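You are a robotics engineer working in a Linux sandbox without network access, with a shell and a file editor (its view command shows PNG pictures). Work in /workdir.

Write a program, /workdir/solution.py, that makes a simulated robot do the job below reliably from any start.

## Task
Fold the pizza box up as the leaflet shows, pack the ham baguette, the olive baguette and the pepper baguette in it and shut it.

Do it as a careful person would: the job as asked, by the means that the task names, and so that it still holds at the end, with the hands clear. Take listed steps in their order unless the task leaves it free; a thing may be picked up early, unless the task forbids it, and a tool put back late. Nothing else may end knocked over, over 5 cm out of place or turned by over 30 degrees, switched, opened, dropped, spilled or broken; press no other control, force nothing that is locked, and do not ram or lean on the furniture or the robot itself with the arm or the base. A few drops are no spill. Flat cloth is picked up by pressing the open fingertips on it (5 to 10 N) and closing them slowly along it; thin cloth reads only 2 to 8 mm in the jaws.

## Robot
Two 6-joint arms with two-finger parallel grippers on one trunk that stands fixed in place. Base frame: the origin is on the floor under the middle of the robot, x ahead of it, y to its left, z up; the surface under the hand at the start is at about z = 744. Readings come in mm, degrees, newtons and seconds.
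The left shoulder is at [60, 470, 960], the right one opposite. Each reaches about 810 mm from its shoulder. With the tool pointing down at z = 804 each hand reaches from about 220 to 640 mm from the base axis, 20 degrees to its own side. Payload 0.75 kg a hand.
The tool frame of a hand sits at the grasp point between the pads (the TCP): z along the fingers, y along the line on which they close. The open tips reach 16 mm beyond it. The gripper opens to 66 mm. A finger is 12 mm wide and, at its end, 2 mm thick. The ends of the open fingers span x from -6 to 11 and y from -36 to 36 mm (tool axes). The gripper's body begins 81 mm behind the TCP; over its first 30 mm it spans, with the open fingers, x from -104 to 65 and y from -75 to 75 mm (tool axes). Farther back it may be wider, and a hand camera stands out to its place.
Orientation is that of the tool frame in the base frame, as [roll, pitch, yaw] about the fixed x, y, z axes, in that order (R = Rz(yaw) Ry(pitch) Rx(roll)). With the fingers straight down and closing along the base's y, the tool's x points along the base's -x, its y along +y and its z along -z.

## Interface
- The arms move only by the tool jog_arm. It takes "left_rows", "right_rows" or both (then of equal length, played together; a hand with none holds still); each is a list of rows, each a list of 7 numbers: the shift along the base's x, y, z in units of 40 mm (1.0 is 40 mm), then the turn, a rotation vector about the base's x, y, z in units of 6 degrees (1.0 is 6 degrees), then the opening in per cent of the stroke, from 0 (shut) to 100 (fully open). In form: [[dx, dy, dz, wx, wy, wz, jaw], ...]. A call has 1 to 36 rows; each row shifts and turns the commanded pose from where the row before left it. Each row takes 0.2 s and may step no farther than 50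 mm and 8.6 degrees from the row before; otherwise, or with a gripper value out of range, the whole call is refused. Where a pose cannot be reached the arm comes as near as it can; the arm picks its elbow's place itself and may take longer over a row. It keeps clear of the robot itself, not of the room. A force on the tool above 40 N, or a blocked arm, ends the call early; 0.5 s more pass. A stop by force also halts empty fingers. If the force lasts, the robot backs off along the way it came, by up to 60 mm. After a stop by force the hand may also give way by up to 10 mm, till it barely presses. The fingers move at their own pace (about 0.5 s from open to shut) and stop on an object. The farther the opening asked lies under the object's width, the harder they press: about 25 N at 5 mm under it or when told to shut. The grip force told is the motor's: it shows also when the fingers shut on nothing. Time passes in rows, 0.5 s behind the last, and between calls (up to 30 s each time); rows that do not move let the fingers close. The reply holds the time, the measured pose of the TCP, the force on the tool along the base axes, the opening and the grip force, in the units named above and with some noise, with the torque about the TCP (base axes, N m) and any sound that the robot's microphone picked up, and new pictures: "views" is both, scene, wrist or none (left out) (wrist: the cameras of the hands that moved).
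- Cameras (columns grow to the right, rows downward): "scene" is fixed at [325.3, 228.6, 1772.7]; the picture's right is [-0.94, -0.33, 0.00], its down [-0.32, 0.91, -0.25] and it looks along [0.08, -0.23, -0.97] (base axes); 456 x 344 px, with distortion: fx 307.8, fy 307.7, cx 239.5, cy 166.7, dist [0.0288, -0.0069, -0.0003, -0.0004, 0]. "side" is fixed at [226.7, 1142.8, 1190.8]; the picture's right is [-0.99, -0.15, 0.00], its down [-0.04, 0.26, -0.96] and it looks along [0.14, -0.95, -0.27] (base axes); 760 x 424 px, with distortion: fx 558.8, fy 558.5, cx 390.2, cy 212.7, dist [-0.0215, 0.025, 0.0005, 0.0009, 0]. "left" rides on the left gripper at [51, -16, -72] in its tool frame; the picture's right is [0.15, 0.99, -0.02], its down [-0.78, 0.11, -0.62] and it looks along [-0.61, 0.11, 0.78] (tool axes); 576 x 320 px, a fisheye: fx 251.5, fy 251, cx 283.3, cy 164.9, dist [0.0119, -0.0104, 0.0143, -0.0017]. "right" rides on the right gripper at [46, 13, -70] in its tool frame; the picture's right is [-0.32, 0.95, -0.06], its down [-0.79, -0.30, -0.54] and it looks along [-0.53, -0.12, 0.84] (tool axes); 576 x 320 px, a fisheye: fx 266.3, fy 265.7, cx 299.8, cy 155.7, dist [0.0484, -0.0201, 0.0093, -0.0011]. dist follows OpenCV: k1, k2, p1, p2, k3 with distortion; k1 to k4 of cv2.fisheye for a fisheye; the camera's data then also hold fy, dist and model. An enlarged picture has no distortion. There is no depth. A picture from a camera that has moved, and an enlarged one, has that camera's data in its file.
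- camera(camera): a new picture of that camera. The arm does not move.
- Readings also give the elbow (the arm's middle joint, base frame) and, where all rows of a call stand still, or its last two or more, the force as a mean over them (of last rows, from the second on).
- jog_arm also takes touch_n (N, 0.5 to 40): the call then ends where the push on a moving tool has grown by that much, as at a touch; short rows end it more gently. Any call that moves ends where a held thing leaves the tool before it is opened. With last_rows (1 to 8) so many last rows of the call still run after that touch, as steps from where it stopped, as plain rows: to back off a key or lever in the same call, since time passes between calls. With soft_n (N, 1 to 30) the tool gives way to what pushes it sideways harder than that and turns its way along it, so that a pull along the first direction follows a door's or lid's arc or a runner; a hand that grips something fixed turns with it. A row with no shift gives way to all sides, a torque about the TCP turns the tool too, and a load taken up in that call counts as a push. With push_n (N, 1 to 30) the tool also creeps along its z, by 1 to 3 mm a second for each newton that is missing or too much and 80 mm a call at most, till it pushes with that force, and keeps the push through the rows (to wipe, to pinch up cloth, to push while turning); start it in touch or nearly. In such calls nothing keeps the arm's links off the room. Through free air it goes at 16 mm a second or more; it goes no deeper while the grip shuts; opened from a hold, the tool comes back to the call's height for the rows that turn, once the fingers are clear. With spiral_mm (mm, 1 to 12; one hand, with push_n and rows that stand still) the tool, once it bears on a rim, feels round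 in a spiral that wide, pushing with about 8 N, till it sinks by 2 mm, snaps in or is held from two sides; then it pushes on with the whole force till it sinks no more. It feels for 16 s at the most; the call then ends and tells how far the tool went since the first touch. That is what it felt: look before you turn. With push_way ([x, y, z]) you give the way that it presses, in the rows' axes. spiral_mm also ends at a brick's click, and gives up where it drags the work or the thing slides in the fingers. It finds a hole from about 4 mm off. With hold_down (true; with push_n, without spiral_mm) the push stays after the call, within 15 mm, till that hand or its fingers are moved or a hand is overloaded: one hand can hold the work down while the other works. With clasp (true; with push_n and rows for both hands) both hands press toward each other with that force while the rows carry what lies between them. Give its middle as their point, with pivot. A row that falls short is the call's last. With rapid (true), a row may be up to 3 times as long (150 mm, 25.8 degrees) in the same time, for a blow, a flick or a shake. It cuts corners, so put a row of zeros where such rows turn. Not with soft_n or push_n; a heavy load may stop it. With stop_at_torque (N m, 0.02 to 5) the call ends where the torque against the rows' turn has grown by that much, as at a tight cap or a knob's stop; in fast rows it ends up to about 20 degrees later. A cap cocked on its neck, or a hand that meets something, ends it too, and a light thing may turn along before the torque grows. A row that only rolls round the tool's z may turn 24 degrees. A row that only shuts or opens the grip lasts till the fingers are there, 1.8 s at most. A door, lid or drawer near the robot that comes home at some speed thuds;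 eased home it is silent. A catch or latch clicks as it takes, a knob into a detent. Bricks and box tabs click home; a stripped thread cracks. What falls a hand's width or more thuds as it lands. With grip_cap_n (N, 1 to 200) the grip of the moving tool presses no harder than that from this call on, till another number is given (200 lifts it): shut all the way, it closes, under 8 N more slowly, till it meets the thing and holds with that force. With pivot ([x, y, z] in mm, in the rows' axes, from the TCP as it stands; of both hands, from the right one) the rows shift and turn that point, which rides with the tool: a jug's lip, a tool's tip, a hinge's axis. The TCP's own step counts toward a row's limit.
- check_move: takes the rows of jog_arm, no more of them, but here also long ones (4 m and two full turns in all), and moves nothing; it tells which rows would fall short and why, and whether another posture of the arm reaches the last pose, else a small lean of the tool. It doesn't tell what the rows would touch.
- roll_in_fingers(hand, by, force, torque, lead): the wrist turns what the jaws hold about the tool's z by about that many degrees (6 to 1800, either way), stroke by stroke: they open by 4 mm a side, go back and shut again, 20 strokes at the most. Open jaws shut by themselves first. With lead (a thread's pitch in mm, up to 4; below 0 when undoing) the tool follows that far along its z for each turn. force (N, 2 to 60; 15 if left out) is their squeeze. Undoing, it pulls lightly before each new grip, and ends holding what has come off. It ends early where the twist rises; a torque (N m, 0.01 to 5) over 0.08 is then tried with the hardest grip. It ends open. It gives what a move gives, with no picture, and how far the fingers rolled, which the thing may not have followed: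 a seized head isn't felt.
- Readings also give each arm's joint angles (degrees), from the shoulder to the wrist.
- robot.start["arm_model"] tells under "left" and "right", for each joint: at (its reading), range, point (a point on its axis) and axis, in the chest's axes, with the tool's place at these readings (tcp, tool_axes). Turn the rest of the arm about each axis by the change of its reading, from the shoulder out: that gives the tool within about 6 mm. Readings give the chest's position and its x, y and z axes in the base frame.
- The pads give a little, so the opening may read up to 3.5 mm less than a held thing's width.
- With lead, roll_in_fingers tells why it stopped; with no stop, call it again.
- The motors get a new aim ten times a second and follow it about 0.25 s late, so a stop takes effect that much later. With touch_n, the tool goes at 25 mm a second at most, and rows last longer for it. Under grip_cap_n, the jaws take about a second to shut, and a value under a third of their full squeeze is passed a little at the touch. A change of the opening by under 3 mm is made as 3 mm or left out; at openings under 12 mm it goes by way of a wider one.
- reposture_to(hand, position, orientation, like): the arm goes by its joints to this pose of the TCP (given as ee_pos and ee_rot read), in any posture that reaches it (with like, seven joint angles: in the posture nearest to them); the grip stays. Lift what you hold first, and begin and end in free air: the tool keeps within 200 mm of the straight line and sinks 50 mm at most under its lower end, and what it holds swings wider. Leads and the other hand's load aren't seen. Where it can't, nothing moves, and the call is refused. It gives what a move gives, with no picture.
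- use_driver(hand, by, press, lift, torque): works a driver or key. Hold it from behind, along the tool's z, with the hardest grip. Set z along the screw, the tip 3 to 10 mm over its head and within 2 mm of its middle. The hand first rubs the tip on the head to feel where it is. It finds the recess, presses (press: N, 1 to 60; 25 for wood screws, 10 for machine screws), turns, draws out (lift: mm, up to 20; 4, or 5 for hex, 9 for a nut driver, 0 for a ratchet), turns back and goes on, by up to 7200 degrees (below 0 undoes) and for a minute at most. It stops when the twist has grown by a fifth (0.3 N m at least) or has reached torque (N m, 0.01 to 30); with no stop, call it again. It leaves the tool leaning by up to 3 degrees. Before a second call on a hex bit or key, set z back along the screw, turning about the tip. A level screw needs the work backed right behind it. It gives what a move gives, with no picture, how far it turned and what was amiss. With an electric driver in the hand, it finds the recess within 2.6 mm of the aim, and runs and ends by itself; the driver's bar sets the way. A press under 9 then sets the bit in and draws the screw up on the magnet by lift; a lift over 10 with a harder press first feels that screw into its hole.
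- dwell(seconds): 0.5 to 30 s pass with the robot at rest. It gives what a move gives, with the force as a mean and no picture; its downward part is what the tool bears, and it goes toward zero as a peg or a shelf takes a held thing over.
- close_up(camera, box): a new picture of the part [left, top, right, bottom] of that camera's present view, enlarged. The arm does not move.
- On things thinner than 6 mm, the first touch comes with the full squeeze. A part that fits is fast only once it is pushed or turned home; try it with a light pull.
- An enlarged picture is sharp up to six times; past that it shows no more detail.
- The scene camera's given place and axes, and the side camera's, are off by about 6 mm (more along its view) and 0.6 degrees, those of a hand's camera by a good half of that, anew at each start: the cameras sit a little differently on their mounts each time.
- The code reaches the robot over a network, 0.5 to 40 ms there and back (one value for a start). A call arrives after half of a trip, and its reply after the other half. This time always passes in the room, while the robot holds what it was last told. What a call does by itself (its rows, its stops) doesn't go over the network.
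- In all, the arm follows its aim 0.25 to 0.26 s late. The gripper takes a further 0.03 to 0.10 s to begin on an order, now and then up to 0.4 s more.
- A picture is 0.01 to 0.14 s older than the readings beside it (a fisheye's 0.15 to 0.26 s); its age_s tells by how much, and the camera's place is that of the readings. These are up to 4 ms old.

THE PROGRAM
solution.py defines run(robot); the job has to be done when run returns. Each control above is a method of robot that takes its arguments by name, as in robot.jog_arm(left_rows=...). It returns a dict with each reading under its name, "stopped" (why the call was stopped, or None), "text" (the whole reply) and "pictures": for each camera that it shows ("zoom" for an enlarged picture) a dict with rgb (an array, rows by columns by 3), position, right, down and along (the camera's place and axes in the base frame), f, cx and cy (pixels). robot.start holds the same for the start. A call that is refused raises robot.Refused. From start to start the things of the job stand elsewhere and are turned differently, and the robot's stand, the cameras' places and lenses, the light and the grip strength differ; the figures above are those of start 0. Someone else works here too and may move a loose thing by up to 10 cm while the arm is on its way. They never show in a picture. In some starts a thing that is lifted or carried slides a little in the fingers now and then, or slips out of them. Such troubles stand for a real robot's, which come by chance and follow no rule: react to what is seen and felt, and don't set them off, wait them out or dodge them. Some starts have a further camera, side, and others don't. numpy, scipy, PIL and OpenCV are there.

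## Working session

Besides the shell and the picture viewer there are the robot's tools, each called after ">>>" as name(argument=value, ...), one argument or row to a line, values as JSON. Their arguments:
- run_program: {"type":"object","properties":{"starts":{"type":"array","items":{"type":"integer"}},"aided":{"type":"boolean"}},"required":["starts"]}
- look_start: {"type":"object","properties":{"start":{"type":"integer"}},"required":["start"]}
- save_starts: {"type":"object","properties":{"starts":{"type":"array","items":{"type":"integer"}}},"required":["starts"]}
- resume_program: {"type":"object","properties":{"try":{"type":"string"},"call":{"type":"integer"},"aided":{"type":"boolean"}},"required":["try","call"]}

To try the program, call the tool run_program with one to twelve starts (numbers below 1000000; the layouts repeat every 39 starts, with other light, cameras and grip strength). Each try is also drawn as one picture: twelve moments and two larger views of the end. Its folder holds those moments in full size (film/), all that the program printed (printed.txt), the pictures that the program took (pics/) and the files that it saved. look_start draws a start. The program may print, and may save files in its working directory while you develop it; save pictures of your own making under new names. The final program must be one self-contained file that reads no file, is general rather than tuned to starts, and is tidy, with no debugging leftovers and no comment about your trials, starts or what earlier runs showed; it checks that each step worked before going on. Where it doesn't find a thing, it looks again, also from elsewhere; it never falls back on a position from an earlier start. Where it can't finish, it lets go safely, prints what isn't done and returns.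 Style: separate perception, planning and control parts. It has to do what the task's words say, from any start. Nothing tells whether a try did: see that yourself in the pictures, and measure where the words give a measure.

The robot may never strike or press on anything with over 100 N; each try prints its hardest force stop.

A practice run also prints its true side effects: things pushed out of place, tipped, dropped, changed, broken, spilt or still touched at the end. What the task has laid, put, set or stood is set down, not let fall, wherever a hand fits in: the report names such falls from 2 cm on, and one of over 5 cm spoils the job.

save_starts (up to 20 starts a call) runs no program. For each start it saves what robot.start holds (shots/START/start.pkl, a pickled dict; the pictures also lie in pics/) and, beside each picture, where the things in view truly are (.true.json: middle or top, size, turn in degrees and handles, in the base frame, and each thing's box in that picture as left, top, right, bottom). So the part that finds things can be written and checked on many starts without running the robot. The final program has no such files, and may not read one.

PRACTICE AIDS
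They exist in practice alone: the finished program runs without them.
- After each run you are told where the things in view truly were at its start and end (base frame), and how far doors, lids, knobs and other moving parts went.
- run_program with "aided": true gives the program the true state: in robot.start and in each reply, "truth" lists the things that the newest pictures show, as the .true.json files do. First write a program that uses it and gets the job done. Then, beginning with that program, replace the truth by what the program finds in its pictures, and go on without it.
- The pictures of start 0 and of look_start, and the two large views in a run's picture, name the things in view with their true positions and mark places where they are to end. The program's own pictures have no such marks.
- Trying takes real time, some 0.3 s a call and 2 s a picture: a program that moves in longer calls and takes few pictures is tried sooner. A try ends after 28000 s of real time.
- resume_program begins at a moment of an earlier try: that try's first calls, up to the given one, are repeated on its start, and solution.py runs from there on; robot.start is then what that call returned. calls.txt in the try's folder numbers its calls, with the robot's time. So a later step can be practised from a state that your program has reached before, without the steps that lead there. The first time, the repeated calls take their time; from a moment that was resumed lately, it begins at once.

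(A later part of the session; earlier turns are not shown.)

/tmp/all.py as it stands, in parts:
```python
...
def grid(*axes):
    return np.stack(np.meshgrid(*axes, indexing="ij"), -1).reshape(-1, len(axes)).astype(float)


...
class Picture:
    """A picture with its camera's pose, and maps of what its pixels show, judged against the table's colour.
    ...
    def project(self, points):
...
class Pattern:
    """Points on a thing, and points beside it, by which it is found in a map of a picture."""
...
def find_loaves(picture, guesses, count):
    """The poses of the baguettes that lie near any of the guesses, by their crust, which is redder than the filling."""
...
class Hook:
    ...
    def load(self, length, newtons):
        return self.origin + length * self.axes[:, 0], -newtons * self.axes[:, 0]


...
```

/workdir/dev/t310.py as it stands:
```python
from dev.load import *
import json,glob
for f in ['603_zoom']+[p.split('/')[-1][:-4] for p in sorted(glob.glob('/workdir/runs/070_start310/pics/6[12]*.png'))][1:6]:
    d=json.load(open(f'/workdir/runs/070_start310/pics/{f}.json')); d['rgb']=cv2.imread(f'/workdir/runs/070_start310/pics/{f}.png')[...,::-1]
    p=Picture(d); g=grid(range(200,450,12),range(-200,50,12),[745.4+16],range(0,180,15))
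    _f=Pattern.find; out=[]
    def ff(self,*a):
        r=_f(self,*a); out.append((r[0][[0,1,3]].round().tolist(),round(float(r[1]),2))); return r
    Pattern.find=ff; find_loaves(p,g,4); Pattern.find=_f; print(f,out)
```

```bash
cd /workdir && cat src/g_job.py
```

```text
# ======================================================================================
# The job
# ======================================================================================

HOLD = 22.0
GENTLE_GRIP = 4.0
TRIES = 8
SLOTS = {"ham": -60.0, "olive": -5.0, "pepper": 52.0}  # from the back, so that none is carried over another
LOCKED = {"far": 90, "near": 90, "far front ear": 90, "near front ear": 90, "front": 90, "rim": 80, "inner": 99}
SHUT = {"back": 89, "lid": 91, "flap": 87, "far wing": 90, "near wing": 90, "far back ear": 90, "near back ear": 90}


class Job:
    def __init__(self, robot):
        self.rig = Rig(robot)
        self.eyes = Eyes(self.rig)
        self.room, self.on_table, self.surveyed = None, [], False
        self.loaves, self.packed, self.covered = {}, set(), False
        self.tries = 0  # how many tries the present step has had
        self.whim = 0.0  # how far chance may sway the choice of a stroke
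        self.berth = 0.0  # how many mm more than usual the hands keep apart
        self.brush = 0.0  # by how many mm loose things may be brushed, where there is no other way

    @property
    def box(self):
        return self.eyes.tracker.box

    # ---- looking

    def survey(self):
        """Find the blank and the other things, and learn the cameras' colours and the arms' errors from the blank."""
        eyes = self.eyes
        first = [eyes.view(hand, self.rig.robot.start["pictures"][hand]) for hand in HANDS if not self.room]
        self.look_round()
        for view in (eyes.take("scene"), *first):
            if eyes.update([view]):
                eyes.learn_colours(view)
        for views in self.looks_at([self.box.at(0, y) for y in (-230, -80, 70)], 5):
            eyes.learn_colours(views[-1])
        self.on_table, self.loaves = [], {}
        self.look_round()
        self.surveyed = True

    def looks_at(self, targets, count):
        """Look at targets from so many places with each hand, giving the views from one place after another."""
        for hand, arm in self.rig.arms.items():
            for q in most_varied(viewpoints(arm.chain, self.room, self.box, targets, (90, 170)), arm.q, count):
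                with suppress(NoWay, NotSeen):
                    self.go({hand: q})
                    yield self.look([hand])

    def look(self, hands=HANDS):
        self.rig.call("dwell", seconds=0.5)
        views = [self.eyes.box_view(), *map(self.eyes.take, hands)]
        if not self.eyes.update(views):
            raise NotSeen("the box is not as it was")
        return views

    def look_round(self):
        """Swing the arms aside and find everything, wherever it may be."""
        eyes = self.eyes
        for outwards in (15, 35, -5):
            if self.room:
                self.go({hand: parked(hand, outwards) for hand in HANDS})
            else:
                self.rig.swing(outwards)
            if (eyes.tracker and eyes.update([eyes.box_view()])) or eyes.find_box():
                expected = {name: self.box.at(0, SLOTS[name]) if name in self.packed else loaf
                            for name, loaf in self.loaves.items()}
                found = eyes.find_room(expected, 0 if self.covered else len(SLOTS))
                if found:
                    return self.furnish(*found)
        raise Trouble("the box, the leaflet and the three baguettes are not all in sight")

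    def furnish(self, leaflet, tray, loaves):
        """Make the planner's room from the things found. The table reaches at least as far as things lay on it."""
        def block(pose, size, slanted=False):
            return upright_block(vec(*pose[:2], self.box.origin[2]), pose[3], size - self.brush * vec(2, 2, 0), slanted)

        outside = [loaf for loaf in loaves.values() if np.abs(self.box.local(loaf[:3])).max() > 96]
        self.on_table = self.on_table or [self.box.surface(), posed(rectangle(tray[1]), tray[0]),
                                          posed(rectangle(LEAFLET)[[0, 2]], leaflet)]
        self.loaves, shoulders = loaves, [chain.shoulder for chain in self.rig.chains.values()]
        self.room = Room([*robot_blocks(self.box.origin[2], shoulders), block(leaflet, LEAFLET, slanted=True)],
                         [block(*tray), *(block(loaf, LOAF + 12 * UP) for loaf in outside)],
                         hull_block(np.concatenate(self.on_table)))

    def inspect(self, broken_off=False):
        """Measure the creases that were worked on, looking from elsewhere till the first of them shows clearly.

        If a stroke was broken off, even a faint sight tells more than what the stroke should have done.
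        """
        eyes, seen = self.eyes, []
        if self.covered:
            seen += [views[-1] for views in self.looks_at([self.box.at(0, 80, 45)], 2)]
            self.go({})
        views = self.look()
        if eyes.unsure:
            name, seen = next(iter(eyes.unsure)), seen + views
            middle = self.box.place(name, PANELS[name][3].mean(0))
            others = self.looks_at([middle], 3)
            while name not in eyes.find_folds(seen, eyes.unsure) and (more := next(others, None)):
                views = more
                seen += more
            if broken_off:
                chief = {crease: eyes.unsure[crease] for crease in (name, *STRIPS.get(name, ()))}
                eyes.find_folds(seen, chief, least=-np.inf)
            eyes.unsure = {}
            eyes.update(views)

    def recover(self):
        """After any trouble: draw the hands back, and see how things stand."""
        self.rig.let_go(*(arm for arm in self.rig.arms.values() if arm.at_work))
        self.look_round()
        if self.eyes.unsure:
            self.inspect(broken_off=True)

    # ---- getting ready for a stroke

    def go(self, goals):
        """Take hands to their goals; one that has none keeps out of the way."""
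        self.rig.travel(self.room, self.box, {hand: goals.get(hand, parked(hand)) for hand in HANDS})

    def plan(self, choose):
        """The plan that `choose` makes with a planner; the box is first slid elsewhere if that helps much."""
        def best(places):
            return choose(Planner(self.rig.chains, self.room, self.box, places, self.whim, self.berth))

        for good_enough in (3.2, 5, 8, 12, np.inf):
            here, elsewhere = best(None), Plan()
            if here.cost <= good_enough:
                break
            self.look_round()
            for too_dear, fineness, nudge in ((0, 1, 0), (6, 3, 0), (18, 3, 22)):
                if min(here, elsewhere).cost > too_dear:
                    elsewhere = min(elsewhere, best(places_within_sliding(self.box, self.room, fineness, nudge)))
            if not elsewhere.cost < min(here.cost - 0.5, 0.85 * here.cost):
                break
            self.slide(elsewhere.box)
            if self.room.clearance(self.box.surface()).min() < 0:
                self.look_round()
        if not np.isfinite(here.cost):
            self.brush = min(self.brush + 5, 20)
            raise Trouble("the hands find no room")
        return here

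    def slide(self, goal):
        """Slide the box over the table, by a wall or, while it is flat, under two fingertips."""
        def stages(box):
            return [Box(box.origin + t * (goal.origin - box.origin) * (1, 1, 0),
                        box.yaw + t * (goal.yaw - box.yaw), box.folds) for t in np.linspace(0, 1, 4)]

        places = dict.fromkeys(stages(self.box), 0.0)
        hand, hold = Planner(self.rig.chains, self.room, self.box, places, self.whim).for_sliding()
        self.go({hand: lifted(in_base_frame(hold.keys, self.box)[0], 45)})
        self.look([hand])
        arm, keys = self.rig.arms[hand], [in_base_frame(hold.keys, stage)[0] for stage in stages(self.box)]
        if self.box.standing():
            self.rig.follow(arm, [keys[0], *(replace(key, gap=0.0, step=10) for key in keys)])
        else:
            self.rig.press(arm, keys[0], 16)
            pull = arm.push + 7 * unit(keys[-1].tip - keys[0].tip)
            self.rig.follow(arm, [lifted(key, arm.aim.tip[2] - key.tip[2], push=pull, step=6) for key in keys])
        self.rig.let_go(arm)
        self.eyes.tracker.assume(Tracker.PLACE, (*goal.origin[:2], goal.yaw), (10, 10, 4))
        self.look([hand])

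    # ---- folding

    def fold(self, make_strokes, make_holds, panels):
        """Fold whichever of the panels is the easiest to get at, while the other hand holds the box."""
        plan = self.plan(lambda planner: min(planner.with_holder(make_strokes(self.box.at_origin(), panel), make_holds)
                                             for panel in panels))
        worker, holder = (self.rig.arms[hand] for hand in plan.hands)
        keys, (hold,) = (in_base_frame(stroke.keys, self.box) for stroke in plan.strokes)
        self.go({holder.name: lifted(hold, 45), worker.name: keys[0]})
        self.look()
        keys, (hold,) = (in_base_frame(stroke.keys, self.box) for stroke in plan.strokes)
        if not self.rig.allows({holder: [replace(hold, push=-HOLD * UP)], worker: keys}):
            self.berth += 8
            raise Trouble("the arms would be in each other's way")
        if hold.mark == "grip":
            grip = replace(hold, gap=0.0)
            self.rig.follow(holder, [hold, grip, grip, grip, replace(grip, push=-12 * UP)])
        else:
            self.rig.press(holder, hold, HOLD)
        self.eyes.expect(plan.strokes[0].touches)
        self.run_keys(worker, keys, holder)
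        self.rig.let_go(holder)
        self.inspect()

    def run_keys(self, worker, keys, holder):
        """Go through keys, halting at marked ones: to take up where a touch was, to set a crease, to seat the tabs."""
        placed, done, shift, sink = [], 0, np.zeros(3), 0.0
        for key in keys:
            self.eyes.allow_for(key.folds)
            level = key.push * (1, 1, 0)
            placed.append(replace(key, tip=key.tip + shift - sink * np.linalg.norm(level) * UP))
            if key.mark or key is keys[-1]:
                self.rig.follow(worker, placed[done:], holder)
                for passed in placed[done:]:
                    self.eyes.tracker.assume_folds(passed.folds)
                done = len(placed)
                if key.mark != "edge" and np.linalg.norm(worker.pose[0] - placed[-1].tip) > 15:
                    raise Trouble(f"the {worker.name} hand is held up")
            if key.mark == "edge":
                sink = self.keep_down(worker, holder, *placed[-2:]) / np.linalg.norm(level)
                if unit(level) @ (worker.pose[0] - key.tip) > 11:
                    raise Trouble("the finger has missed the edge")
            if key.mark in ("table", "edge"):
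                way = UP if key.mark == "table" else unit(level)
                shift += way * np.clip(way @ (worker.pose[0] - placed[-1].tip), -8, 7)
            if key.mark in ("bend", "crease"):
                self.rig.reach(worker)
            if key.mark in ("crease", "set"):
                self.rig.call("dwell", seconds=5)
            if key.mark == "tabs":
                self.seat_tabs(worker, holder)

    def keep_down(self, worker, holder, beside, against):
        """If a fingertip rides up as it pushes on an edge, set it on again and aim lower; returns how much lower."""
        depth = 0.0
        for _ in range(3):
            rise = worker.pose[0][2] - against.tip[2]
            if rise > 1:
                depth += rise + 1
                lower = replace(against, tip=against.tip - depth * UP)
                self.rig.follow(worker, [lifted(beside, 5), beside, lower], holder)
        return depth

    def seat_tabs(self, worker, holder):
        """Squeeze the double wall shut, then hold it lightly so that the tabs can drop into their slots."""
        grip = worker.aim
        for _ in range(3):
            for push in ((0, 0, 5), (0, 6, 5), (0, 12, 5), (0, 12, -8), (0, 18, 5)):
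                if worker.width > 10:
                    self.rig.follow(worker, [replace(grip, push=self.box.rot @ push)] * 4, holder)
            for squeeze, tilt in ((10, 0), (9, 4), (7, 4), (7, 0), (6, 6)):
                if self.rig.clicks < 2:
                    key = replace(grip, rot=turn(tilt * self.box.rot[:, 0]) @ grip.rot, push=-8 * UP)
                    self.rig.follow(worker, [key] * 10, holder, grip_cap_n=squeeze)
            self.rig.follow(worker, [lifted(grip, 0, gap=16.0)], holder, grip_cap_n=200)
            if self.rig.clicks >= 2:
                self.eyes.tracker.locked, self.eyes.unsure = LOCKED, {}
                return

    # ---- packing

    def lie_of(self, name):
        """A baguette's pose and slope, and points on the things that it may lie on or against."""
        others = [loaf_top(loaf) for other, loaf in self.loaves.items() if other != name]
        things = np.concatenate([self.box.surface(), *others])
        return *settled(self.loaves[name], self.eyes.overview.position, things), things

    def lies_packed(self, name):
        """Whether a baguette has been set down, and is seen in its place."""
        x, y, _ = self.box.local(posed(loaf_outline(*LOAF[:2]), self.loaves[name])).T
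        return (name in self.packed and np.abs(x).max() < 80 and y.max() < 88
                and np.abs(y - SLOTS[name]).max() < LOAF[1] / 2 + 14)

    def pack(self, name):
        """Lay a baguette in its place in the box; it is put back if the box has gone meanwhile."""
        plan = self.plan(lambda planner: planner.for_packing(*self.lie_of(name), SLOTS[name], self.brush))
        (hand,), (stroke,), (loaf, _, _) = plan.hands, plan.strokes, self.lie_of(name)
        arm, (hover, *keys, _, _) = self.rig.arms[hand], in_base_frame(stroke.keys, plan.box)
        self.go({hand: hover})
        for stage in (0, 1):
            self.rig.call("dwell", seconds=0.5)
            seen = self.eyes.find_loaf(hand, loaf)
            if seen is None:
                raise Trouble("it is not where it was")
            rot = rz(seen[3] - loaf[3])
            keys[:3] = [replace(key, tip=seen[:3] + rot @ (key.tip - loaf[:3]), rot=rot @ key.rot) for key in keys[:3]]
            loaf = seen
            self.run_keys(arm, [keys[stage]], None)
        way = [replace(key, gap=0.0) for key in keys[1:]]
        for ease in (0, 3, 6):
            if arm.width > 54:
                self.rig.follow(arm, [lifted(way[0], ease, step=25)] * 3, grip_cap_n=GENTLE_GRIP)
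        if not 25 < arm.width < 56:
            raise Trouble("the jaws have missed it")
        self.rig.follow(arm, way[1:], carrying=True)
        try:
            self.look([hand])
        except Trouble:
            self.rig.follow(arm, way[::-1], carrying=True)
            raise
        above, down, away = in_base_frame(stroke.keys[-3:], self.box)
        self.rig.follow(arm, [replace(above, gap=0.0), lifted(down, -2, gap=0.0, step=6)], carrying=True)
        loose = replace(arm.aim, gap=arm.width + 10)
        self.rig.follow(arm, [loose, loose, loose, replace(away, gap=loose.gap)])
        self.packed.add(name)
        self.look_round()

    # ---- shutting

    def is_shut(self):
        return not self.eyes.unsure and self.box.folds["back"] + self.box.folds["lid"] > 173.5

    def shut(self):
        """The hands take turns: each goes on till it holds the box or the lid for the other."""
        def go_on(arm, keys):
            count = [*(key.mark for key in keys), "over"].index("over") + 1
            self.run_keys(arm, keys[:count], left if arm is right else right)
            del keys[:count]

        left, right = self.rig.arms.values()
        parts = stop_strokes(), swing_strokes(self.box.at_origin()), tuck_strokes(self.box.at_origin())
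        plan = self.plan(lambda planner: planner.in_turn(parts, ("left", "right", "left")))
        self.go({hand: in_base_frame(stroke.keys, self.box)[0] for hand, stroke in zip(HANDS, plan.strokes)})
        self.look()
        stop, swing, tuck = (in_base_frame(stroke.keys, self.box) for stroke in plan.strokes)
        self.eyes.expect(LID)
        self.covered = True
        for arm, keys in ((left, stop), (right, swing), (left, stop)):
            go_on(arm, keys)
        self.rig.travel(self.room, self.box, {"left": tuck.pop(0)})
        for arm, keys in ((left, tuck), (right, swing), (left, tuck), (right, swing)):
            go_on(arm, keys)
        self.eyes.tracker.assume_folds(SHUT)
        self.inspect()

    # ---- the steps

    def steps(self):
        """What is to be done, in order: each step's name, a test of whether it is done, and a try at it."""
        def folding(name, make_strokes, panels, enough, make_holds=hold_strokes):
            def left():
                return [panel for panel in panels if self.box.folds[panel] < enough - self.tries]

            return name, lambda: not left(), lambda: self.fold(make_strokes, make_holds, left())

        def packing(name):
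            return f"packing the {name} baguette", lambda: self.lies_packed(name), lambda: self.pack(name)

        return [("finding the things", lambda: self.surveyed, self.survey),
                folding("raising the sides", side_strokes, ("near", "far"), 80),
                folding("turning the front ears in", ear_strokes, ("near front ear", "far front ear"), 56),
                folding("raising the front wall", front_strokes, ("front",), 25),
                ("locking the front wall", lambda: self.eyes.tracker.locked,
                 lambda: self.fold(roll_strokes, side_holds, ["inner"])),
                folding("turning the back ears in", ear_strokes, ("near back ear", "far back ear"), 84, light_holds),
                folding("raising the back wall", back_strokes, ("back",), 22),
                folding("turning the wings in", wing_strokes, ("near wing", "far wing"), 47),
                folding("creasing the wings", pinch_strokes, ("near wing", "far wing"), 84),
                folding("turning the flap in", flap_strokes, ("flap",), 38),
                *map(packing, SLOTS),
                ("shutting the box", self.is_shut, self.shut)]

    def achieve(self, name, done, attempt):
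        """Try at a step till it is seen to be done; later tries differ from the first ones."""
        upset, self.berth, self.brush = False, 0.0, 0.0
        for self.tries in range(TRIES + 1):
            try:
                if upset:
                    self.recover()
                self.whim, upset = 1.0 * (upset or self.tries > 1), False
                if done():
                    return
                if self.tries < TRIES:
                    attempt()
            except (Trouble, ValueError, cv2.error, self.rig.robot.Refused) as trouble:
                print(f"Trouble in {name}: {trouble}")
                upset = True
        raise Trouble("it does not come right")

    def give_up(self):
        """Let go and draw back, as far as that can be done."""
        with suppress(Trouble, self.rig.robot.Refused):
            self.rig.let_go(*(arm for arm in self.rig.arms.values() if arm.at_work))
            if self.room:
                self.go({})


def run(robot):
    job = Job(robot)
    steps = job.steps()
    try:
        while steps:
            job.achieve(*steps[0])
            del steps[0]
        print("The box is folded, packed and shut.")
    except Exception as trouble:
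        print(f"Not done: {', '.join(name for name, _, _ in steps)} ({trouble}).")
        job.give_up()
```

```bash
cd /workdir && cat dev/t310.py dev/e20.py dev/dbg.py dev/res.py; cat dev/load.py; sed -n 370,413p src/d_stroke.py; sed -n 75,185p src/e_plan.py
```

```text
import json,glob
for f in ['603_zoom']+[p.split('/')[-1][:-4] for p in sorted(glob.glob('/workdir/runs/070_start310/pics/6[12]*.png'))][1:6]:
    d=json.load(open(f'/workdir/runs/070_start310/pics/{f}.json')); d['rgb']=cv2.imread(f'/workdir/runs/070_start310/pics/{f}.png')[...,::-1]
    p=Picture(d); g=grid(range(200,450,12),range(-200,50,12),[745.4+16],range(0,180,15))
    _f=Pattern.find; out=[]
    def ff(self,*a):
        r=_f(self,*a); out.append((r[0][[0,1,3]].round().tolist(),round(float(r[1]),2))); return r
    Pattern.find=ff; find_loaves(p,g,4); Pattern.find=_f; print(f,out)
# tracing only: the job itself uses no truth
print=say
_up=Eyes.update
def _up2(self,views):
    record(self,views); ok=_up(self,views); say(len(LOG),'see',ok,self.tracker.told,versus(JOB[0])); return ok
Eyes.update=_up2
_ff=find_fold
def find_fold(box,pictures,name,sp):
    a,m=_ff(box,pictures,name,sp); say(f'  fold {name}: {a[name]:.0f} ({m:.0f}) true {TF[name]:.0f}',*(f'{k} {v:.0f}/{TF[k]:.0f}' for k,v in list(a.items())[1:])); return a,m
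def off(p,n): return (f'{p[0]-EXTRA[n]["centre"][0]:.0f},{p[1]-EXTRA[n]["centre"][1]:.0f},{wrap(p[3]-EXTRA[n]["yaw"],180):.0f}' if n in EXTRA else f'@{p[0]:.0f},{p[1]:.0f},{p[3]:.0f}')
_fr=Eyes.find_room
def _fr2(self,*e):
    t=time.process_time(); r=_fr(self,*e)
    say(len(LOG),f'room {time.process_time()-t:.0f}s',*([None] if not r else [off(r[0],'leaflet'),off(r[1][0],'baking tray'),f'{r[1][1][0]:.0f}',*(n[0]+off(p,n+' baguette') for n,p in r[2].items())])); return r
Eyes.find_room=_fr2
_fl=Eyes.find_loaf
def _fl2(self,h,l):
    r=_fl(self,h,l); say(len(LOG),'loaf',None if r is None else r-l); return r
Eyes.find_loaf=_fl2
def timed(name):
    f=getattr(Planner,name)
    def g(self,*a):
        t=time.process_time(); p=f(self,*a)
        say(f' plan {name} P={len(self.places)} {time.process_time()-t:.1f}s',*([None] if p.box is None else [f'{p.cost:.1f}',p.box.origin[:2].round(),round(p.box.yaw),p.hands[0],*(f'sc{s.cost:.1f}' for s in p.strokes)])); return p
    setattr(Planner,name,g)
timed('for_packing'); timed('in_turn')
_ach=Job.achieve
def _ach2(self,name,*a):
    if name.startswith(UNTIL): raise Trouble('halt')
    say('==',len(LOG),name); _ach(self,name,*a)
Job.achieve=_ach2
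_run=run
def run(robot):
    try: _run(robot)
    finally: savelog()
_fo=Rig.follow
def _fo2(self,arm,keys,*a,**k):
    _fo(self,arm,keys,*a,**k)
    if keys[-1].mark in('crease','set','tabs','over') or k.get('grip_cap_n',200)<200 or k.get('carrying'): _note(JOB[0],keys[-1],arm)
Rig.follow=_fo2
from scipy.optimize import least_squares
import pickle
np.set_printoptions(precision=1,suppress=True,linewidth=170)
UNTIL='?';LOG=[];EXTRA={};OUT=open('out.txt','w')
import builtins
def say(*a): builtins.print(*a,file=OUT,flush=True)
_call=Rig.call
def _logged(self,control,**kw):
    r=_call(self,control,**kw); self.last=r
    for t in r.get('truth',[]):
        EXTRA[t['name']]=t
        if t['name'][10:] in NAMES: TF[NAMES[t['name'][10:]]]=t['now']
    LOG.append(dict({k:v for k,v in r.items() if k!='pictures'},job=jobstate(),name=control,kw=kw,TF=dict(TF),extra=dict(EXTRA),st={h:dict(q=a.q,q_read=a.q_read,q_aim=a.q_aim,sense=a.sense,travel=a.travel,sent=a.sent,gap=a.gap,mean=a.servo.mean.copy(),cov=a.servo.cov.copy(),zero=a.zero_error,push=a.push.copy(),pose=a.pose,aim=(a.aim.tip,a.aim.rot)) for h,a in self.arms.items()}))
    ex=[l for l in r['text'].split('\n') if l and not l.startswith(('left_','right_','chest','time','truth')) and 'joints allow' not in l and l!='taken' and 'stops so far' not in l and 'of its own' not in l or 'sound' in l or 'heard' in l]
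    if ex and ex!=['every row is in reach']: say('  #',len(LOG),ex)
    return r
Rig.call=_logged
def savelog(): LOG.append(dict(LOG[-1],job=jobstate(),st={h:dict(LOG[-1]['st'][h],zero=a.zero_error) for h,a in JOB[0].rig.arms.items()})); pickle.dump(LOG,open('log.pkl','wb'))
def _proj(p,X):
    d=np.asarray(X,float)-p['position']; return np.array([p['f']*(d@p['right'])/(d@p['along'])+p['cx'],p['f']*(d@p['down'])/(d@p['along'])+p['cy']]),d@p['along']
SHORT={'right side':'Rs','left side':'Ls','right front ear':'Rfe','left front ear':'Lfe','right back ear':'Rbe','left back ear':'Lbe','front wall':'fw','wall top':'wt','inner wall':'iw','back wall':'bw','lid':'lid','left lid wing':'Lw','right lid wing':'Rw','lid flap':'flap'}
def tstate(r):
    t={x['name']:x for x in r.get('truth',[])}; b=t.get('pizza box',{})
    return (f"box {b['centre'][0]:.0f},{b['centre'][1]:.0f},{wrap(b['yaw']-180):.0f} "+(f"t{b['tilt']} " if b['tilt'] else '') if b else '')+' '.join(f"{s}={t['pizza box '+n]['now']:.3g}" for n,s in SHORT.items() if 'pizza box '+n in t and abs(t['pizza box '+n]['now'])>.5)
def keep(p,name):
    cv2.imwrite(f's_{len(LOG):03d}_{name}.png',p['rgb'][:,:,::-1]); pickle.dump({k:v for k,v in p.items() if k!='rgb'},open(f's_{len(LOG):03d}_{name}.pkl','wb'))
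def snap(rig,name,at,size=250,cam='side',arm=None):
    if not hasattr(rig,'_c'): rig._c=dict(rig.robot.start['pictures'])
    if cam in HANDS: r=rig.call('camera',camera=cam); keep(r['pictures'][cam],name)
    else:
        if cam not in rig._c: rig._c[cam]=rig.call('camera',camera=cam)['pictures'][cam]
        p=rig._c[cam]; u,z=_proj(p,at); H,W=p['rgb'].shape[:2]; w=min(W/2,size/2*p['f']/z); h=w*H/W
        u=np.clip(u,[w,h],[W-w,H-h])
        r=rig.call('close_up',camera=cam,box=[int(u[0]-w),int(u[1]-h),int(u[0]+w),int(u[1]+h)]); keep(r['pictures']['zoom'],name)
    say(len(LOG),name,tstate(r),*([] if arm is None else ['| err',arm.pose[0]-arm.aim.tip,'w',arm.width]))
NAMES={'right side':'near','left side':'far','right front ear':'near front ear','left front ear':'far front ear','right back ear':'near back ear','left back ear':'far back ear','front wall':'front','wall top':'rim','inner wall':'inner','back wall':'back','lid':'lid','left lid wing':'far wing','right lid wing':'near wing','lid flap':'flap'}
TF=dict.fromkeys(PANELS,0.)
def truebox(r):
    t={x['name']:x for x in r['truth']}; b=t['pizza box']; seen={m:t['pizza box '+n] for n,m in NAMES.items() if 'pizza box '+n in t}
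    TF.update({m:v['now'] for m,v in seen.items()})
    z=(sum(b['foot_top_z'])+b['centre'][2])/3-1.6
    def ok(m):
        p=PANELS[m][0]; return p=='base' or p in seen and ok(p)
    f=lambda x:np.concatenate([x[:2]-b['centre'][:2],[wrap(x[2]-b['yaw']+180)]]+[(Box([*x[:2],z],x[2],TF).place(m,PANELS[m][1])-v['pivot'])[:2] for m,v in seen.items() if ok(m)])
    x=least_squares(f,[*b['centre'][:2],wrap(b['yaw']-180)]).x; return Box([*x[:2],z],x[2],TF)
def tbox(rig):
    b=truebox(rig.last); return b.origin,b.yaw
PREV={}
def delta(r):
    o=[]
    for w in tstate(r).replace('box ','box=').split():
        k,_,v=w.partition('=')
        if k=='box' or not v: ch=PREV.get(k)!=v
        else: ch=abs(float(PREV.get(k,0))-float(v))>1.5; w=f'{k}={float(v):.0f}'
        if ch: PREV[k]=v; o.append(w)
    return ' '.join(o)
def tell(rig,name,arm):
    say(len(LOG),name,delta(rig.last),'|',' '.join(f'{v:.0f}' for v in (arm.pose[0]-arm.aim.tip)@JOB[0].box.rot),f'w{arm.width:.0f} g{rig.last.get(arm.name+"_gripper_force",0):.0f} p{np.linalg.norm(arm.push):.0f}')
def ang(rig,s):
    t={x['name']:x for x in rig.last.get('truth',[])}
    for n,k in SHORT.items():
        if k==s and 'pizza box '+n in t: return t['pizza box '+n]['now']
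    return np.nan
RESUME=None
_init=Rig.__init__
def _resumed(self,robot):
    self.last=robot.start
    if RESUME is None: return _init(self,robot)
    robot.start.setdefault('arm_model',RESUME['arm_model']); _init(self,robot); LOG.extend([None]*RESUME['n']); TF.update(RESUME['TF']); EXTRA.update(RESUME['extra']); self._c=RESUME['cams']
    for h,a in self.arms.items():
        s=RESUME['st'][h]; a.q_aim,a.sense,a.sent,a.gap,a.servo.mean,a.servo.cov,a.zero_error=[s[k] for k in('q_aim','sense','sent','gap','mean','cov','zero')]; a.push=s.get('push',np.zeros(3))
Rig.__init__=_resumed

import time
_wh=Planner.with_holder
def _wh2(self,strokes,*a,**k):
    t=time.process_time(); p=_wh(self,strokes,*a,**k)
    say(f' plan {strokes[0].touches[0]} P={len(self.places)} {time.process_time()-t:.1f}s',*([None] if p.box is None else [f'{p.cost:.1f}',p.box.origin[:2].round(),round(p.box.yaw),p.hands[0],f'sc{p.strokes[0].cost:.1f}',p.strokes[0].keys[1].tip[:2].round(),'hold',p.strokes[1].keys[0].tip[:2],p.strokes[1].keys[0].rot[:2,2]])); return p
Planner.with_holder=_wh2
SNAP=set()
def _note(self,key,arm):
    tell(self.rig,(key.mark or 'end')+f" t{self.rig.last.get('time',0):.0f}",arm)
    if key.mark in SNAP: snap(self.rig,key.mark,arm.pose[0],300)
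Job.note=_note

JOB=[]
def jobstate():
    if not JOB: return None
    j=JOB[0]; e=j.eyes; t=e.tracker
    return pickle.dumps(dict(colours=e.colours,mounts=e.mounts,tray=e.tray,unsure=e.unsure,tr=t and (t.mean,t.cov,t.locked),room=j.room and [vars(b) for b in (*j.room.blocks,j.room.table)],clicks=j.rig.clicks,rest={k:v for k,v in vars(j).items() if k not in('rig','eyes','room')}))
def mkblock(d):
    b=Block.__new__(Block); b.loose=len(d['offsets'])==5; vars(b).update(d); return b
_ji=Job.__init__
def _ji2(self,robot):
    if RESUME: robot.start['pictures']=RESUME['cams']
    _ji(self,robot); JOB.append(self); EXTRA.update({t['name']:t for t in robot.start.get('truth',[])})
    if RESUME:
        s=pickle.loads(RESUME['job']); e=self.eyes; e.colours,e.mounts=s['colours'],s['mounts']; e.tracker=Tracker(self.rig.chains,np.zeros(4)); e.tracker.mean,e.tracker.cov,e.tracker.locked=(*s['tr'],LOCKED)[:3]; e.tray=s.get('tray'); e.unsure=s.get('unsure',())
        bl=[mkblock(d) for d in s['room']]; k=[b.loose for b in bl].index(True); self.room=Room([*robot_blocks(self.box.origin[2],[c.shoulder for c in self.rig.chains.values()]),bl[k]],bl[k+1:-1],bl[-1]); vars(self).update(s['rest']); self.rig.clicks=s['clicks']
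    else: pickle.dump(robot.start,open('start.pkl','wb'))
Job.__init__=_ji2
VIEWS=open('views.pkl','wb')
_view=Eyes.view
def _view2(self,camera,data):
    v=_view(self,camera,data); v.raw=dict(data,rgb=cv2.imencode('.png',data['rgb'])[1]); v.colours=self.colours[camera]; return v
Eyes.view=_view2
def record(eyes,views,**more):
    t=eyes.tracker
    pickle.dump(dict(n=len(LOG),locked=t.locked,unsure=eyes.unsure,mean=t.mean.copy(),cov=t.cov.copy(),TF=dict(TF),extra=dict(EXTRA),views=[(v.camera,v.raw,v.colours,v.mount,v.joints) for v in views],**more),VIEWS); VIEWS.flush()
_fit=Tracker.fit
def _fit2(self,views,*a,**k):
    r=_fit(self,views,*a,**k); self.told=' '.join(f'{v.camera[0]}{m.sum()}/{len(m)}' for v,m in zip(views,r[0])); return r
Tracker.fit=_fit2
def versus(job):
    if 'pizza box' not in {t['name'] for t in job.rig.last.get('truth',[])}: return ''
    tb=truebox(job.rig.last); b=job.box
    return 'd '+' '.join(f'{v:.0f}' for v in (*(b.origin-tb.origin),b.yaw-tb.yaw))+' '+' '.join(f'{n}:{b.folds[n]:.0f}/{TF[n]:.0f}' for n in PANELS if abs(b.folds[n]-TF[n])>3)
# emits the state of run RUN after call N as source, for resume_program (job state: as it was when call N+1 returned)
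import sys,pickle,glob,base64,zlib,os
run,n=sys.argv[1].split(':'); n=int(n); d=glob.glob(f'/workdir/runs/{run}*')[0]; L=pickle.load(open(d+'/log.pkl','rb')); e=L[n-1]; nx=L[min(n,len(L)-1)]
st=d.split('start')[1].split('_')[0]; s=pickle.load(open(sorted(glob.glob(f'/workdir/runs/*start{st}/start.pkl')+glob.glob(f'/workdir/runs/*start{st}_*/start.pkl'))[-1],'rb'))
for h in e['st']: e['st'][h]['zero']=nx['st'][h]['zero']
print("RESUME=pickle.loads(__import__('zlib').decompress(__import__('base64').b64decode(%r)))"%base64.b64encode(zlib.compress(pickle.dumps(dict(n=n,st=e['st'],job=nx['job'],extra=e.get('extra'),TF=e.get('TF',{}),arm_model=s['arm_model'],cams={k:dict(v,rgb=v['rgb']*0+99) for k,v in s['pictures'].items() if k in('scene','side')})))))
import glob,time
from dev.u import *
exec(compile(''.join(open(f).read() for f in sorted(glob.glob('/workdir/src/[a-y]_*.py'))),'/tmp/all.py','exec'))
open('/tmp/all.py','w').write(''.join(open(f).read() for f in sorted(glob.glob('/workdir/src/[a-y]_*.py'))))
def dots(im,uv,col,k=1,r=1):
    for u in uv.reshape(-1,2):
        if np.all(np.abs(u)<5000): cv2.circle(im,tuple(int(round(v)) for v in (u+.5)*k-.5),r,col,-1)
def big(rgb,k=2): return cv2.resize(np.ascontiguousarray(rgb[:,:,::-1]),None,fx=k,fy=k,interpolation=cv2.INTER_CUBIC)
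        held, home = fork(68, rest, 28, mark="over"), fork(90, 8, 26, (0, 6), mark="set")
        keys = [lifted(held, 40), held, fork(69, (rest + 95) / 2, 28, (3, 0), mark="halt"),
                fork(71, 90, 27, (5, 0), mark="halt"), fork(75, 97, 25, (6, 0), mark="halt"),
                fork(81, 98, 20, (6, 2), mark="halt"), fork(82, 70, 23, mark="halt"), fork(83, 12, 26), home,
                lifted(home, 8, step=2, mark="halt"), lifted(home, 60)]
        strokes.append(Stroke(keys, (*LID, *FRONT), abs(along) / 40 + abs(roll) / 20))
    return both_ways_round(strokes)


def grip_spot(middle, axes, things):
    """A place near a baguette's middle at which both fingertips come down clear of the points round it."""
    shifts, high = grid(range(-21, 22, 7), range(-6, 7, 3), [0]), things[things[:, 2] > middle[2] - 9]
    tips = middle + (shifts[:, None] + grid((-6, 0, 6), (-31, 31), [0])).reshape(-1, 3) @ axes.T
    room = cdist(tips[:, :2], high[:, :2]).reshape(len(shifts), -1).min(1, initial=14)
    return middle + axes @ shifts[(room - np.abs(shifts) @ (0.2, 0.4, 0)).argmax()]


def loaf_grips(spot, axes, pitch, gap):
    """Jaws astride a baguette, leaning by `pitch` along it: the grip itself, and the way out of it."""
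    strokes = []
    for roll, way in product((0, -8, 8, -16, 16), (0, 180)):
        key = Key(spot - (9 - abs(roll) / 8) * axes[:, 2], axes @ rz(way) @ rx(roll) @ ry(pitch) @ DOWN, gap, step=5)
        strokes.append(Stroke([key, lifted(key, 0, -55 * key.rot[:, 2])], ("base",),
                              (roll / 18) ** 2 + (pitch / 36) ** 2))
    return strokes


def carry_strokes(pick, put, righting):
    """Look at a baguette from far and near, take it, and carry it level just clear of the walls, turning either way.

    The hand rights itself by `righting` as it lays the baguette down, which then turns between the pads.
    """
    grip, down = pick.keys[0], put.keys[0]
    first, last = lifted(grip, 61), lifted(down, 61, rot=down.rot @ ry(righting))
    look, above = lifted(grip, 0, grip.rot @ vec(50, 0, -80), gap=STROKE), lifted(grip, 0, grip.rot @ vec(18, 0, -55))
    swing = wrap(atan2(*last.rot[1::-1, 1]) - atan2(*first.rot[1::-1, 1]))
    strokes = []
    for angle in (swing, swing - np.copysign(360, swing)):
        rest = turn_of(rz(-angle) @ last.rot @ first.rot.T)
        way = [replace(last, tip=first.tip + t * (last.tip - first.tip), rot=rz(t * angle) @ turn(t * rest) @ first.rot,
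                       step=22) for t in np.linspace(0, 1, 9)[1:]]
        strokes.append(Stroke([look, above, grip, first, *way, *put.keys], ("base",),
                              pick.cost + put.cost + abs(angle) / 200))
    return strokes
        x, y, _ = self.box.local(self.chains[hand].shoulder)
        return atan2(-y, -x)

    def everywhere(self, points, which=slice(None)):
        return self.origins[which, None] + points @ self.rots[which].transpose(0, 2, 1)

    def cost(self, hand, stroke, surfaces=None, brush=0.0):
        """Cost of a stroke for one hand, at each place; it may `brush` the box by so many mm."""
        tips, rots, gaps = stroke.poses()
        q = self.chains[hand].solve(self.everywhere(tips), self.rots[:, None] @ rots)
        bends_at_edge = (q[:, [key.mark == "edge" for key in stroke.keys]] - JOINT_LOW)[..., [2, 4]]
        cost = posture_cost(q) + 2 * penalty(bends_at_edge, vec(42, 18)).sum((1, 2))
        good = np.isfinite(cost)
        if not good.any():
            return cost
        points = hand_points(tips, rots, gaps)
        if surfaces is None:
            surfaces = np.array([self.surface(key.folds) for key in stroke.keys])
        card = hand_distance(surfaces, tips, rots, gaps, spared_points(stroke.touches))
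        card = np.where(surfaces[..., 2] > CARD, card, np.inf).min() + brush
        cost += stroke.cost + self.whim * random() + penalty(card - 3, 10) + penalty(points[:, 8:, 2].min() - 4, 6)
        if np.isfinite(cost).any():
            cost[good] += 2 * penalty(self.room.clearance(self.everywhere(points.reshape(-1, 3), good)).min(1) + 2, 20)
            on_table = points[[key.mark == "table" for key in stroke.keys], :4].reshape(-1, 3)
            cost[good] += penalty(self.room.inset(self.everywhere(on_table, good)).min(1, initial=99) - 2, 10)
        return cost

    def place_cost(self, states):
        """Cost of sliding the box to each place, and of its raised panels coming near other things there."""
        before, raised = self.everywhere(self.surface({})[::5]), self.everywhere(states[states[:, 2] > 3 * CARD][::5])
        margins = [block.distance(raised).min(1) - block.distance(before).min(1, initial=0)
                   for block in self.room.blocks]
        return list(self.slides.values()) + penalty(np.min(margins, axis=0) + 2, 12)

    def with_holder(self, strokes, make_holds):
        """The best stroke for one hand together with a hold for the other."""
        states = np.unique(np.concatenate([self.surface(key.folds) for key in strokes[0].keys]).round(), axis=0)
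        place_cost, best = self.place_cost(states), Plan()
        every_state = np.array([self.surface(key.folds) for key in strokes[0].keys[::2]])
        for worker, holder in (HANDS, HANDS[::-1]):
            works = sorted(((self.cost(worker, s) + place_cost, s) for s in strokes), key=lambda w: w[0].min())
            if works[0][0].min() >= best.cost:
                continue
            holds = [(self.cost(holder, h, every_state), h)
                     for h in make_holds(self.box.at_origin(), self.heading(holder))]
            holds = [(cost, h) for cost, h in holds if np.isfinite(cost).any()]
            if not holds:
                continue
            hold_costs = np.array([cost for cost, _ in holds])
            held = Stroke([h.keys[0] for _, h in holds], ()).poses()
            for cost, stroke in works[:40]:
                if cost.min() >= best.cost:
                    break
                twist = np.cross(stroke.load[0] - held[0], stroke.load[1])[:, 2]
                apart = hands_apart(stroke.poses(), held) - self.berth
                pair = penalty(apart - 6, 22) + 1.8 * penalty(1500 - np.abs(twist), 1500)
                total = cost + hold_costs + pair[:, None]
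                for h in np.argsort(total.min(1))[:30]:
                    plan = Plan(total[h].min(), self.places[total[h].argmin()], (worker, holder), (stroke, holds[h][1]))
                    if plan < best:
                        plan.cost += penalty(self.arms_apart(plan) - self.berth, 25)
                        best = min(best, plan)
        return best

    def arms_apart(self, plan):
        """The least room between either arm and the other one with its hand, in a plan's two strokes."""
        poses = [Stroke(in_base_frame(stroke.keys, plan.box), ()).poses() for stroke in plan.strokes]
        bones = [np.concatenate([self.chains[hand].bones(q) for q in self.chains[hand].solve(tips, rots)])
                 for hand, (tips, rots, _) in zip(plan.hands, poses)]
        return min(cdist(*bones).min() - 88, *(hand_distance(b, *p).min() - 42 for b, p in zip(bones, poses[::-1])))

    def in_turn(self, parts, hands):
        """The best stroke of each part, for hands that work clear of each other."""
        states = np.concatenate([self.surface(key.folds) for strokes in parts for key in strokes[0].keys])
        costs = [np.array([self.cost(hand, s) for s in strokes]) for hand, strokes in zip(hands, parts)]
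        total = self.place_cost(states) + sum(cost.min(0) for cost in costs)
        p = total.argmin()
        return Plan(total[p], self.places[p], hands,
                    [strokes[cost[:, p].argmin()] for strokes, cost in zip(parts, costs)])

    def for_packing(self, loaf, slope, things, slot, brush):
        """The best way for either hand to take a baguette from among things and lay it across the box at `slot`."""
        room, axes = replace(self.room, low=[]), rz(loaf[3]) @ ry(-slope)
        anywhere, best = Planner(self.chains, room, self.box, self.slides), Plan()
        place_cost, spot = self.place_cost(self.surface({})), grip_spot(loaf[:3], axes, things)
        for pitch, hand in product((0, -10, 10, -19, 19, -26, 26, -33, 33, -40, 40), HANDS):
            put_pitch = np.clip(0.6 * pitch, -16, 16)
            for put in loaf_grips(vec(0, slot, LOAF[2]), np.eye(3), put_pitch, 48):
                costs = anywhere.cost(hand, put) + place_cost
                place = self.places[costs.argmin()]
                there = Planner(self.chains, room, place, whim=self.whim)
                for pick in loaf_grips(place.local(spot), place.rot.T @ axes, pitch, 60):
                    if costs.min() + pick.cost < best.cost:
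                        for stroke in carry_strokes(pick, put, pitch - put_pitch):
                            cost = there.cost(hand, stroke, brush=brush)[0] + place_cost[costs.argmin()]
                            best = min(best, Plan(cost, place, (hand,), (stroke,)))
        return best

    def for_sliding(self):
        """The hand and the hold, on a wall if one stands, that suit all the places."""
        options = []
        for hand in HANDS:
            for hold in wall_grips(self.box.at_origin()) or hold_strokes(self.box, self.heading(hand)):
                key = hold.keys[0]
                q = self.chains[hand].solve(self.everywhere(key.tip[None])[:, 0], self.rots @ key.rot)
                cost = self.cost(hand, hold).max() + posture_cost(q) + 4 * key.rot[2, 2] + np.linalg.norm(key.tip) / 200
                options.append((cost, hand, hold))
        cost, hand, hold = min(options, key=lambda option: option[0])
        if not np.isfinite(cost):
            raise Trouble("no hand can slide the box")
        return hand, hold
```

```bash
cd /workdir && md5sum solution.py old/final_1.py && sed -i '1s/.*/from dev.load import *\nimport json,glob/' dev/t310.py && ls runs/070_start310/pics | tail -30 && ./py dev/t310.py; grep -n "def find_room" -A48 src/c_see.py
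```

```text
1a3b07580ad75fcd3ec060034093a842  solution.py
1a3b07580ad75fcd3ec060034093a842  old/final_1.py
667_zoom.json
667_zoom.png
668_scene.json
668_scene.png
669_zoom.json
669_zoom.png
671_zoom.json
671_zoom.png
672_scene.json
672_scene.png
673_zoom.json
673_zoom.png
675_zoom.json
675_zoom.png
676_scene.json
676_scene.png
677_zoom.json
677_zoom.png
679_zoom.json
679_zoom.png
680_scene.json
680_scene.png
681_zoom.json
681_zoom.png
683_zoom.json
683_zoom.png
684_scene.json
684_scene.png
685_zoom.json
685_zoom.png
603_zoom [([286.0, -75.0, -3.0], 0.55), ([332.0, -38.0, 131.0], 0.46), ([296.0, -20.0, -4.0], 0.2), ([275.0, 6.0, 2.0], 0.02)]
616_scene [([291.0, -72.0, -3.0], 0.59), ([328.0, -28.0, 137.0], 0.45), ([296.0, -17.0, -3.0], 0.19)]
617_zoom [([291.0, -73.0, -3.0], 0.54), ([330.0, -31.0, 135.0], 0.47), ([296.0, -18.0, 179.0], 0.19)]
619_zoom [([291.0, -73.0, -3.0], 0.54), ([330.0, -30.0, 135.0], 0.47), ([295.0, -18.0, -1.0], 0.19)]
620_scene [([291.0, -72.0, -3.0], 0.59), ([328.0, -28.0, 137.0], 0.45), ([296.0, -20.0, 172.0], 0.17)]
621_zoom [([291.0, -73.0, -3.0], 0.54), ([330.0, -31.0, 135.0], 0.47), ([295.0, -18.0, -0.0], 0.19)]
580:    def find_room(self, expected, count):
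581-        """The leaflet's pose, the tray's pose and size, and the poses by name of the `count` baguettes in sight."""
582-        box, picture = self.tracker.box, self.take("scene").picture
583-        guesses = grid(range(160, 760, 12), range(-600, 600, 12), [box.origin[2] + LOAF[2]], range(0, 180, 15))
584-        loaves, others = find_loaves(picture, guesses, count), box_mask(box, picture)
585-        for loaf in loaves:
586-            paint(others, picture.project(posed(loaf_outline(150, 70), loaf)), 1)
587-        leaflet, score = find_leaflet(picture, (picture.tan - picture.clear) * (1 - others), box.origin[2])
588-        near = [place[:2] for place in (*loaves, *expected.values(), self.tray) if place is not None]
589-        if score < 0.9 or not near:
590-            return None
591-        guesses = guesses[cdist(guesses[:, :2], near).min(1) < 150]
592-        picture = self.close_up(guesses[:, :3]).picture
593-        loaves = find_loaves(picture, guesses, count)
594-        if len(loaves) < count:
595-            return None
596-        centre = np.mean(loaves, axis=0) if self.tray is None else self.tray
597-        self.tray, size = find_tray(picture, vec(*centre[:2], box.origin[2] + 11))
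598-        named = name_loaves(picture, loaves) if loaves and not expected else follow_loaves(loaves, expected)
599-        return leaflet, (self.tray, size), named
600-
601-    def find_loaf(self, hand, loaf):
602-        """A baguette's pose as the hand's camera sees it, if it still lies about where it did."""
603-        found = find_loaves(self.take(hand).picture, around(loaf[:3], 96, 12, loaf[3] + np.arange(-45, 46, 15)), 3)
604-        return next((pose for pose in found if np.linalg.norm(pose - loaf) < 18), None)
```

```bash
cd /workdir && cat > dev/t4th.py <<'E'
from dev.load import *
import json,glob,os
_f=Pattern.find
res=[]
for run in sorted(glob.glob('/workdir/runs/06[789]_start*'))[::2]:
    fs=sorted(glob.glob(run+'/pics/*_scene.json'))
    row=[]
    for f in fs[-5:-1:2]+fs[2:3]:
        n=int(os.path.basename(f).split('_')[0]); z=f'{run}/pics/{n+1:03d}_zoom'
        if not os.path.exists(z+'.json'): continue
        d=json.load(open(z+'.json')); d['rgb']=cv2.imread(z+'.png')[...,::-1]
        p=Picture(d); g=grid(range(160,760,12),range(-600,600,12),[745+16],range(0,180,15))
        uv=p.project(g[:,:3]); H,W=d['rgb'].shape[:2]; g=g[(uv>0).all(1)&(uv<(W,H)).all(1)]
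        out=[]
        def ff(self,*a):
            r=_f(self,*a); out.append(r); return r
        Pattern.find=ff; find_loaves(p,g,4); Pattern.find=_f
        row.append(' '.join(f'{s:.2f}' for _,s in out[2:])+f'({cdist([out[-1][0][:2]],[o[0][:2] for o in out[:-1]]).min():.0f})' if len(out)>1 else '-')
    print(run[-3:],' | '.join(row),flush=True)
E
timeout 560 ./py dev/t4th.py
```

```text
273 0.43 0.02(289) | 0.45 0.04(36) | 0.45 0.00(217)
275 0.51 0.03(302) | 0.53 0.04(380) | 0.51 0.02(298)
277 0.47 0.06(56) | 0.44 0.06(22) | 0.47 0.05(21)
279 0.52 0.00(279) | 0.48 0.01(343) | 0.53 0.00(114)
281 0.47 0.00(33) | 0.43 0.00(29) | 0.49 0.00(15)
283 0.49 0.02(172) | 0.48 0.03(139) | 0.54 0.00(278)
285 0.44 0.00(215) | 0.41 0.02(54) | 0.45 0.01(227)
287 0.51 0.03(169) | 0.44 0.06(24) | 0.50 0.02(18)
289 0.47 0.00(234) | 0.46 0.00(357) | 0.47 0.00(327)
291 0.45 0.01(357) | 0.43 0.01(369) | 0.45 0.00(281)
293 0.44 0.02(236) | 0.42 0.01(29) | 0.44 0.01(193)
295 0.49 0.01(30) | 0.43 0.01(16) | 0.48 0.02(346)
297 0.52 0.00(197) | 0.50 0.02(51) | 0.52 0.00(300)
299 0.44 0.05(286) | 0.44 0.06(85) | 0.42 0.01(128)
301 0.51 0.00(291) | 0.46 0.00(401) | 0.52 0.00(300)
303 0.45 0.04(63) | 0.46 0.04(60) | 0.45 0.03(20)
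305 0.44 0.05(64) | 0.43 0.04(25) | 0.44 0.05(63)
307 0.49 0.02(23) | 0.42 0.02(58) | 0.49 0.01(22)
```

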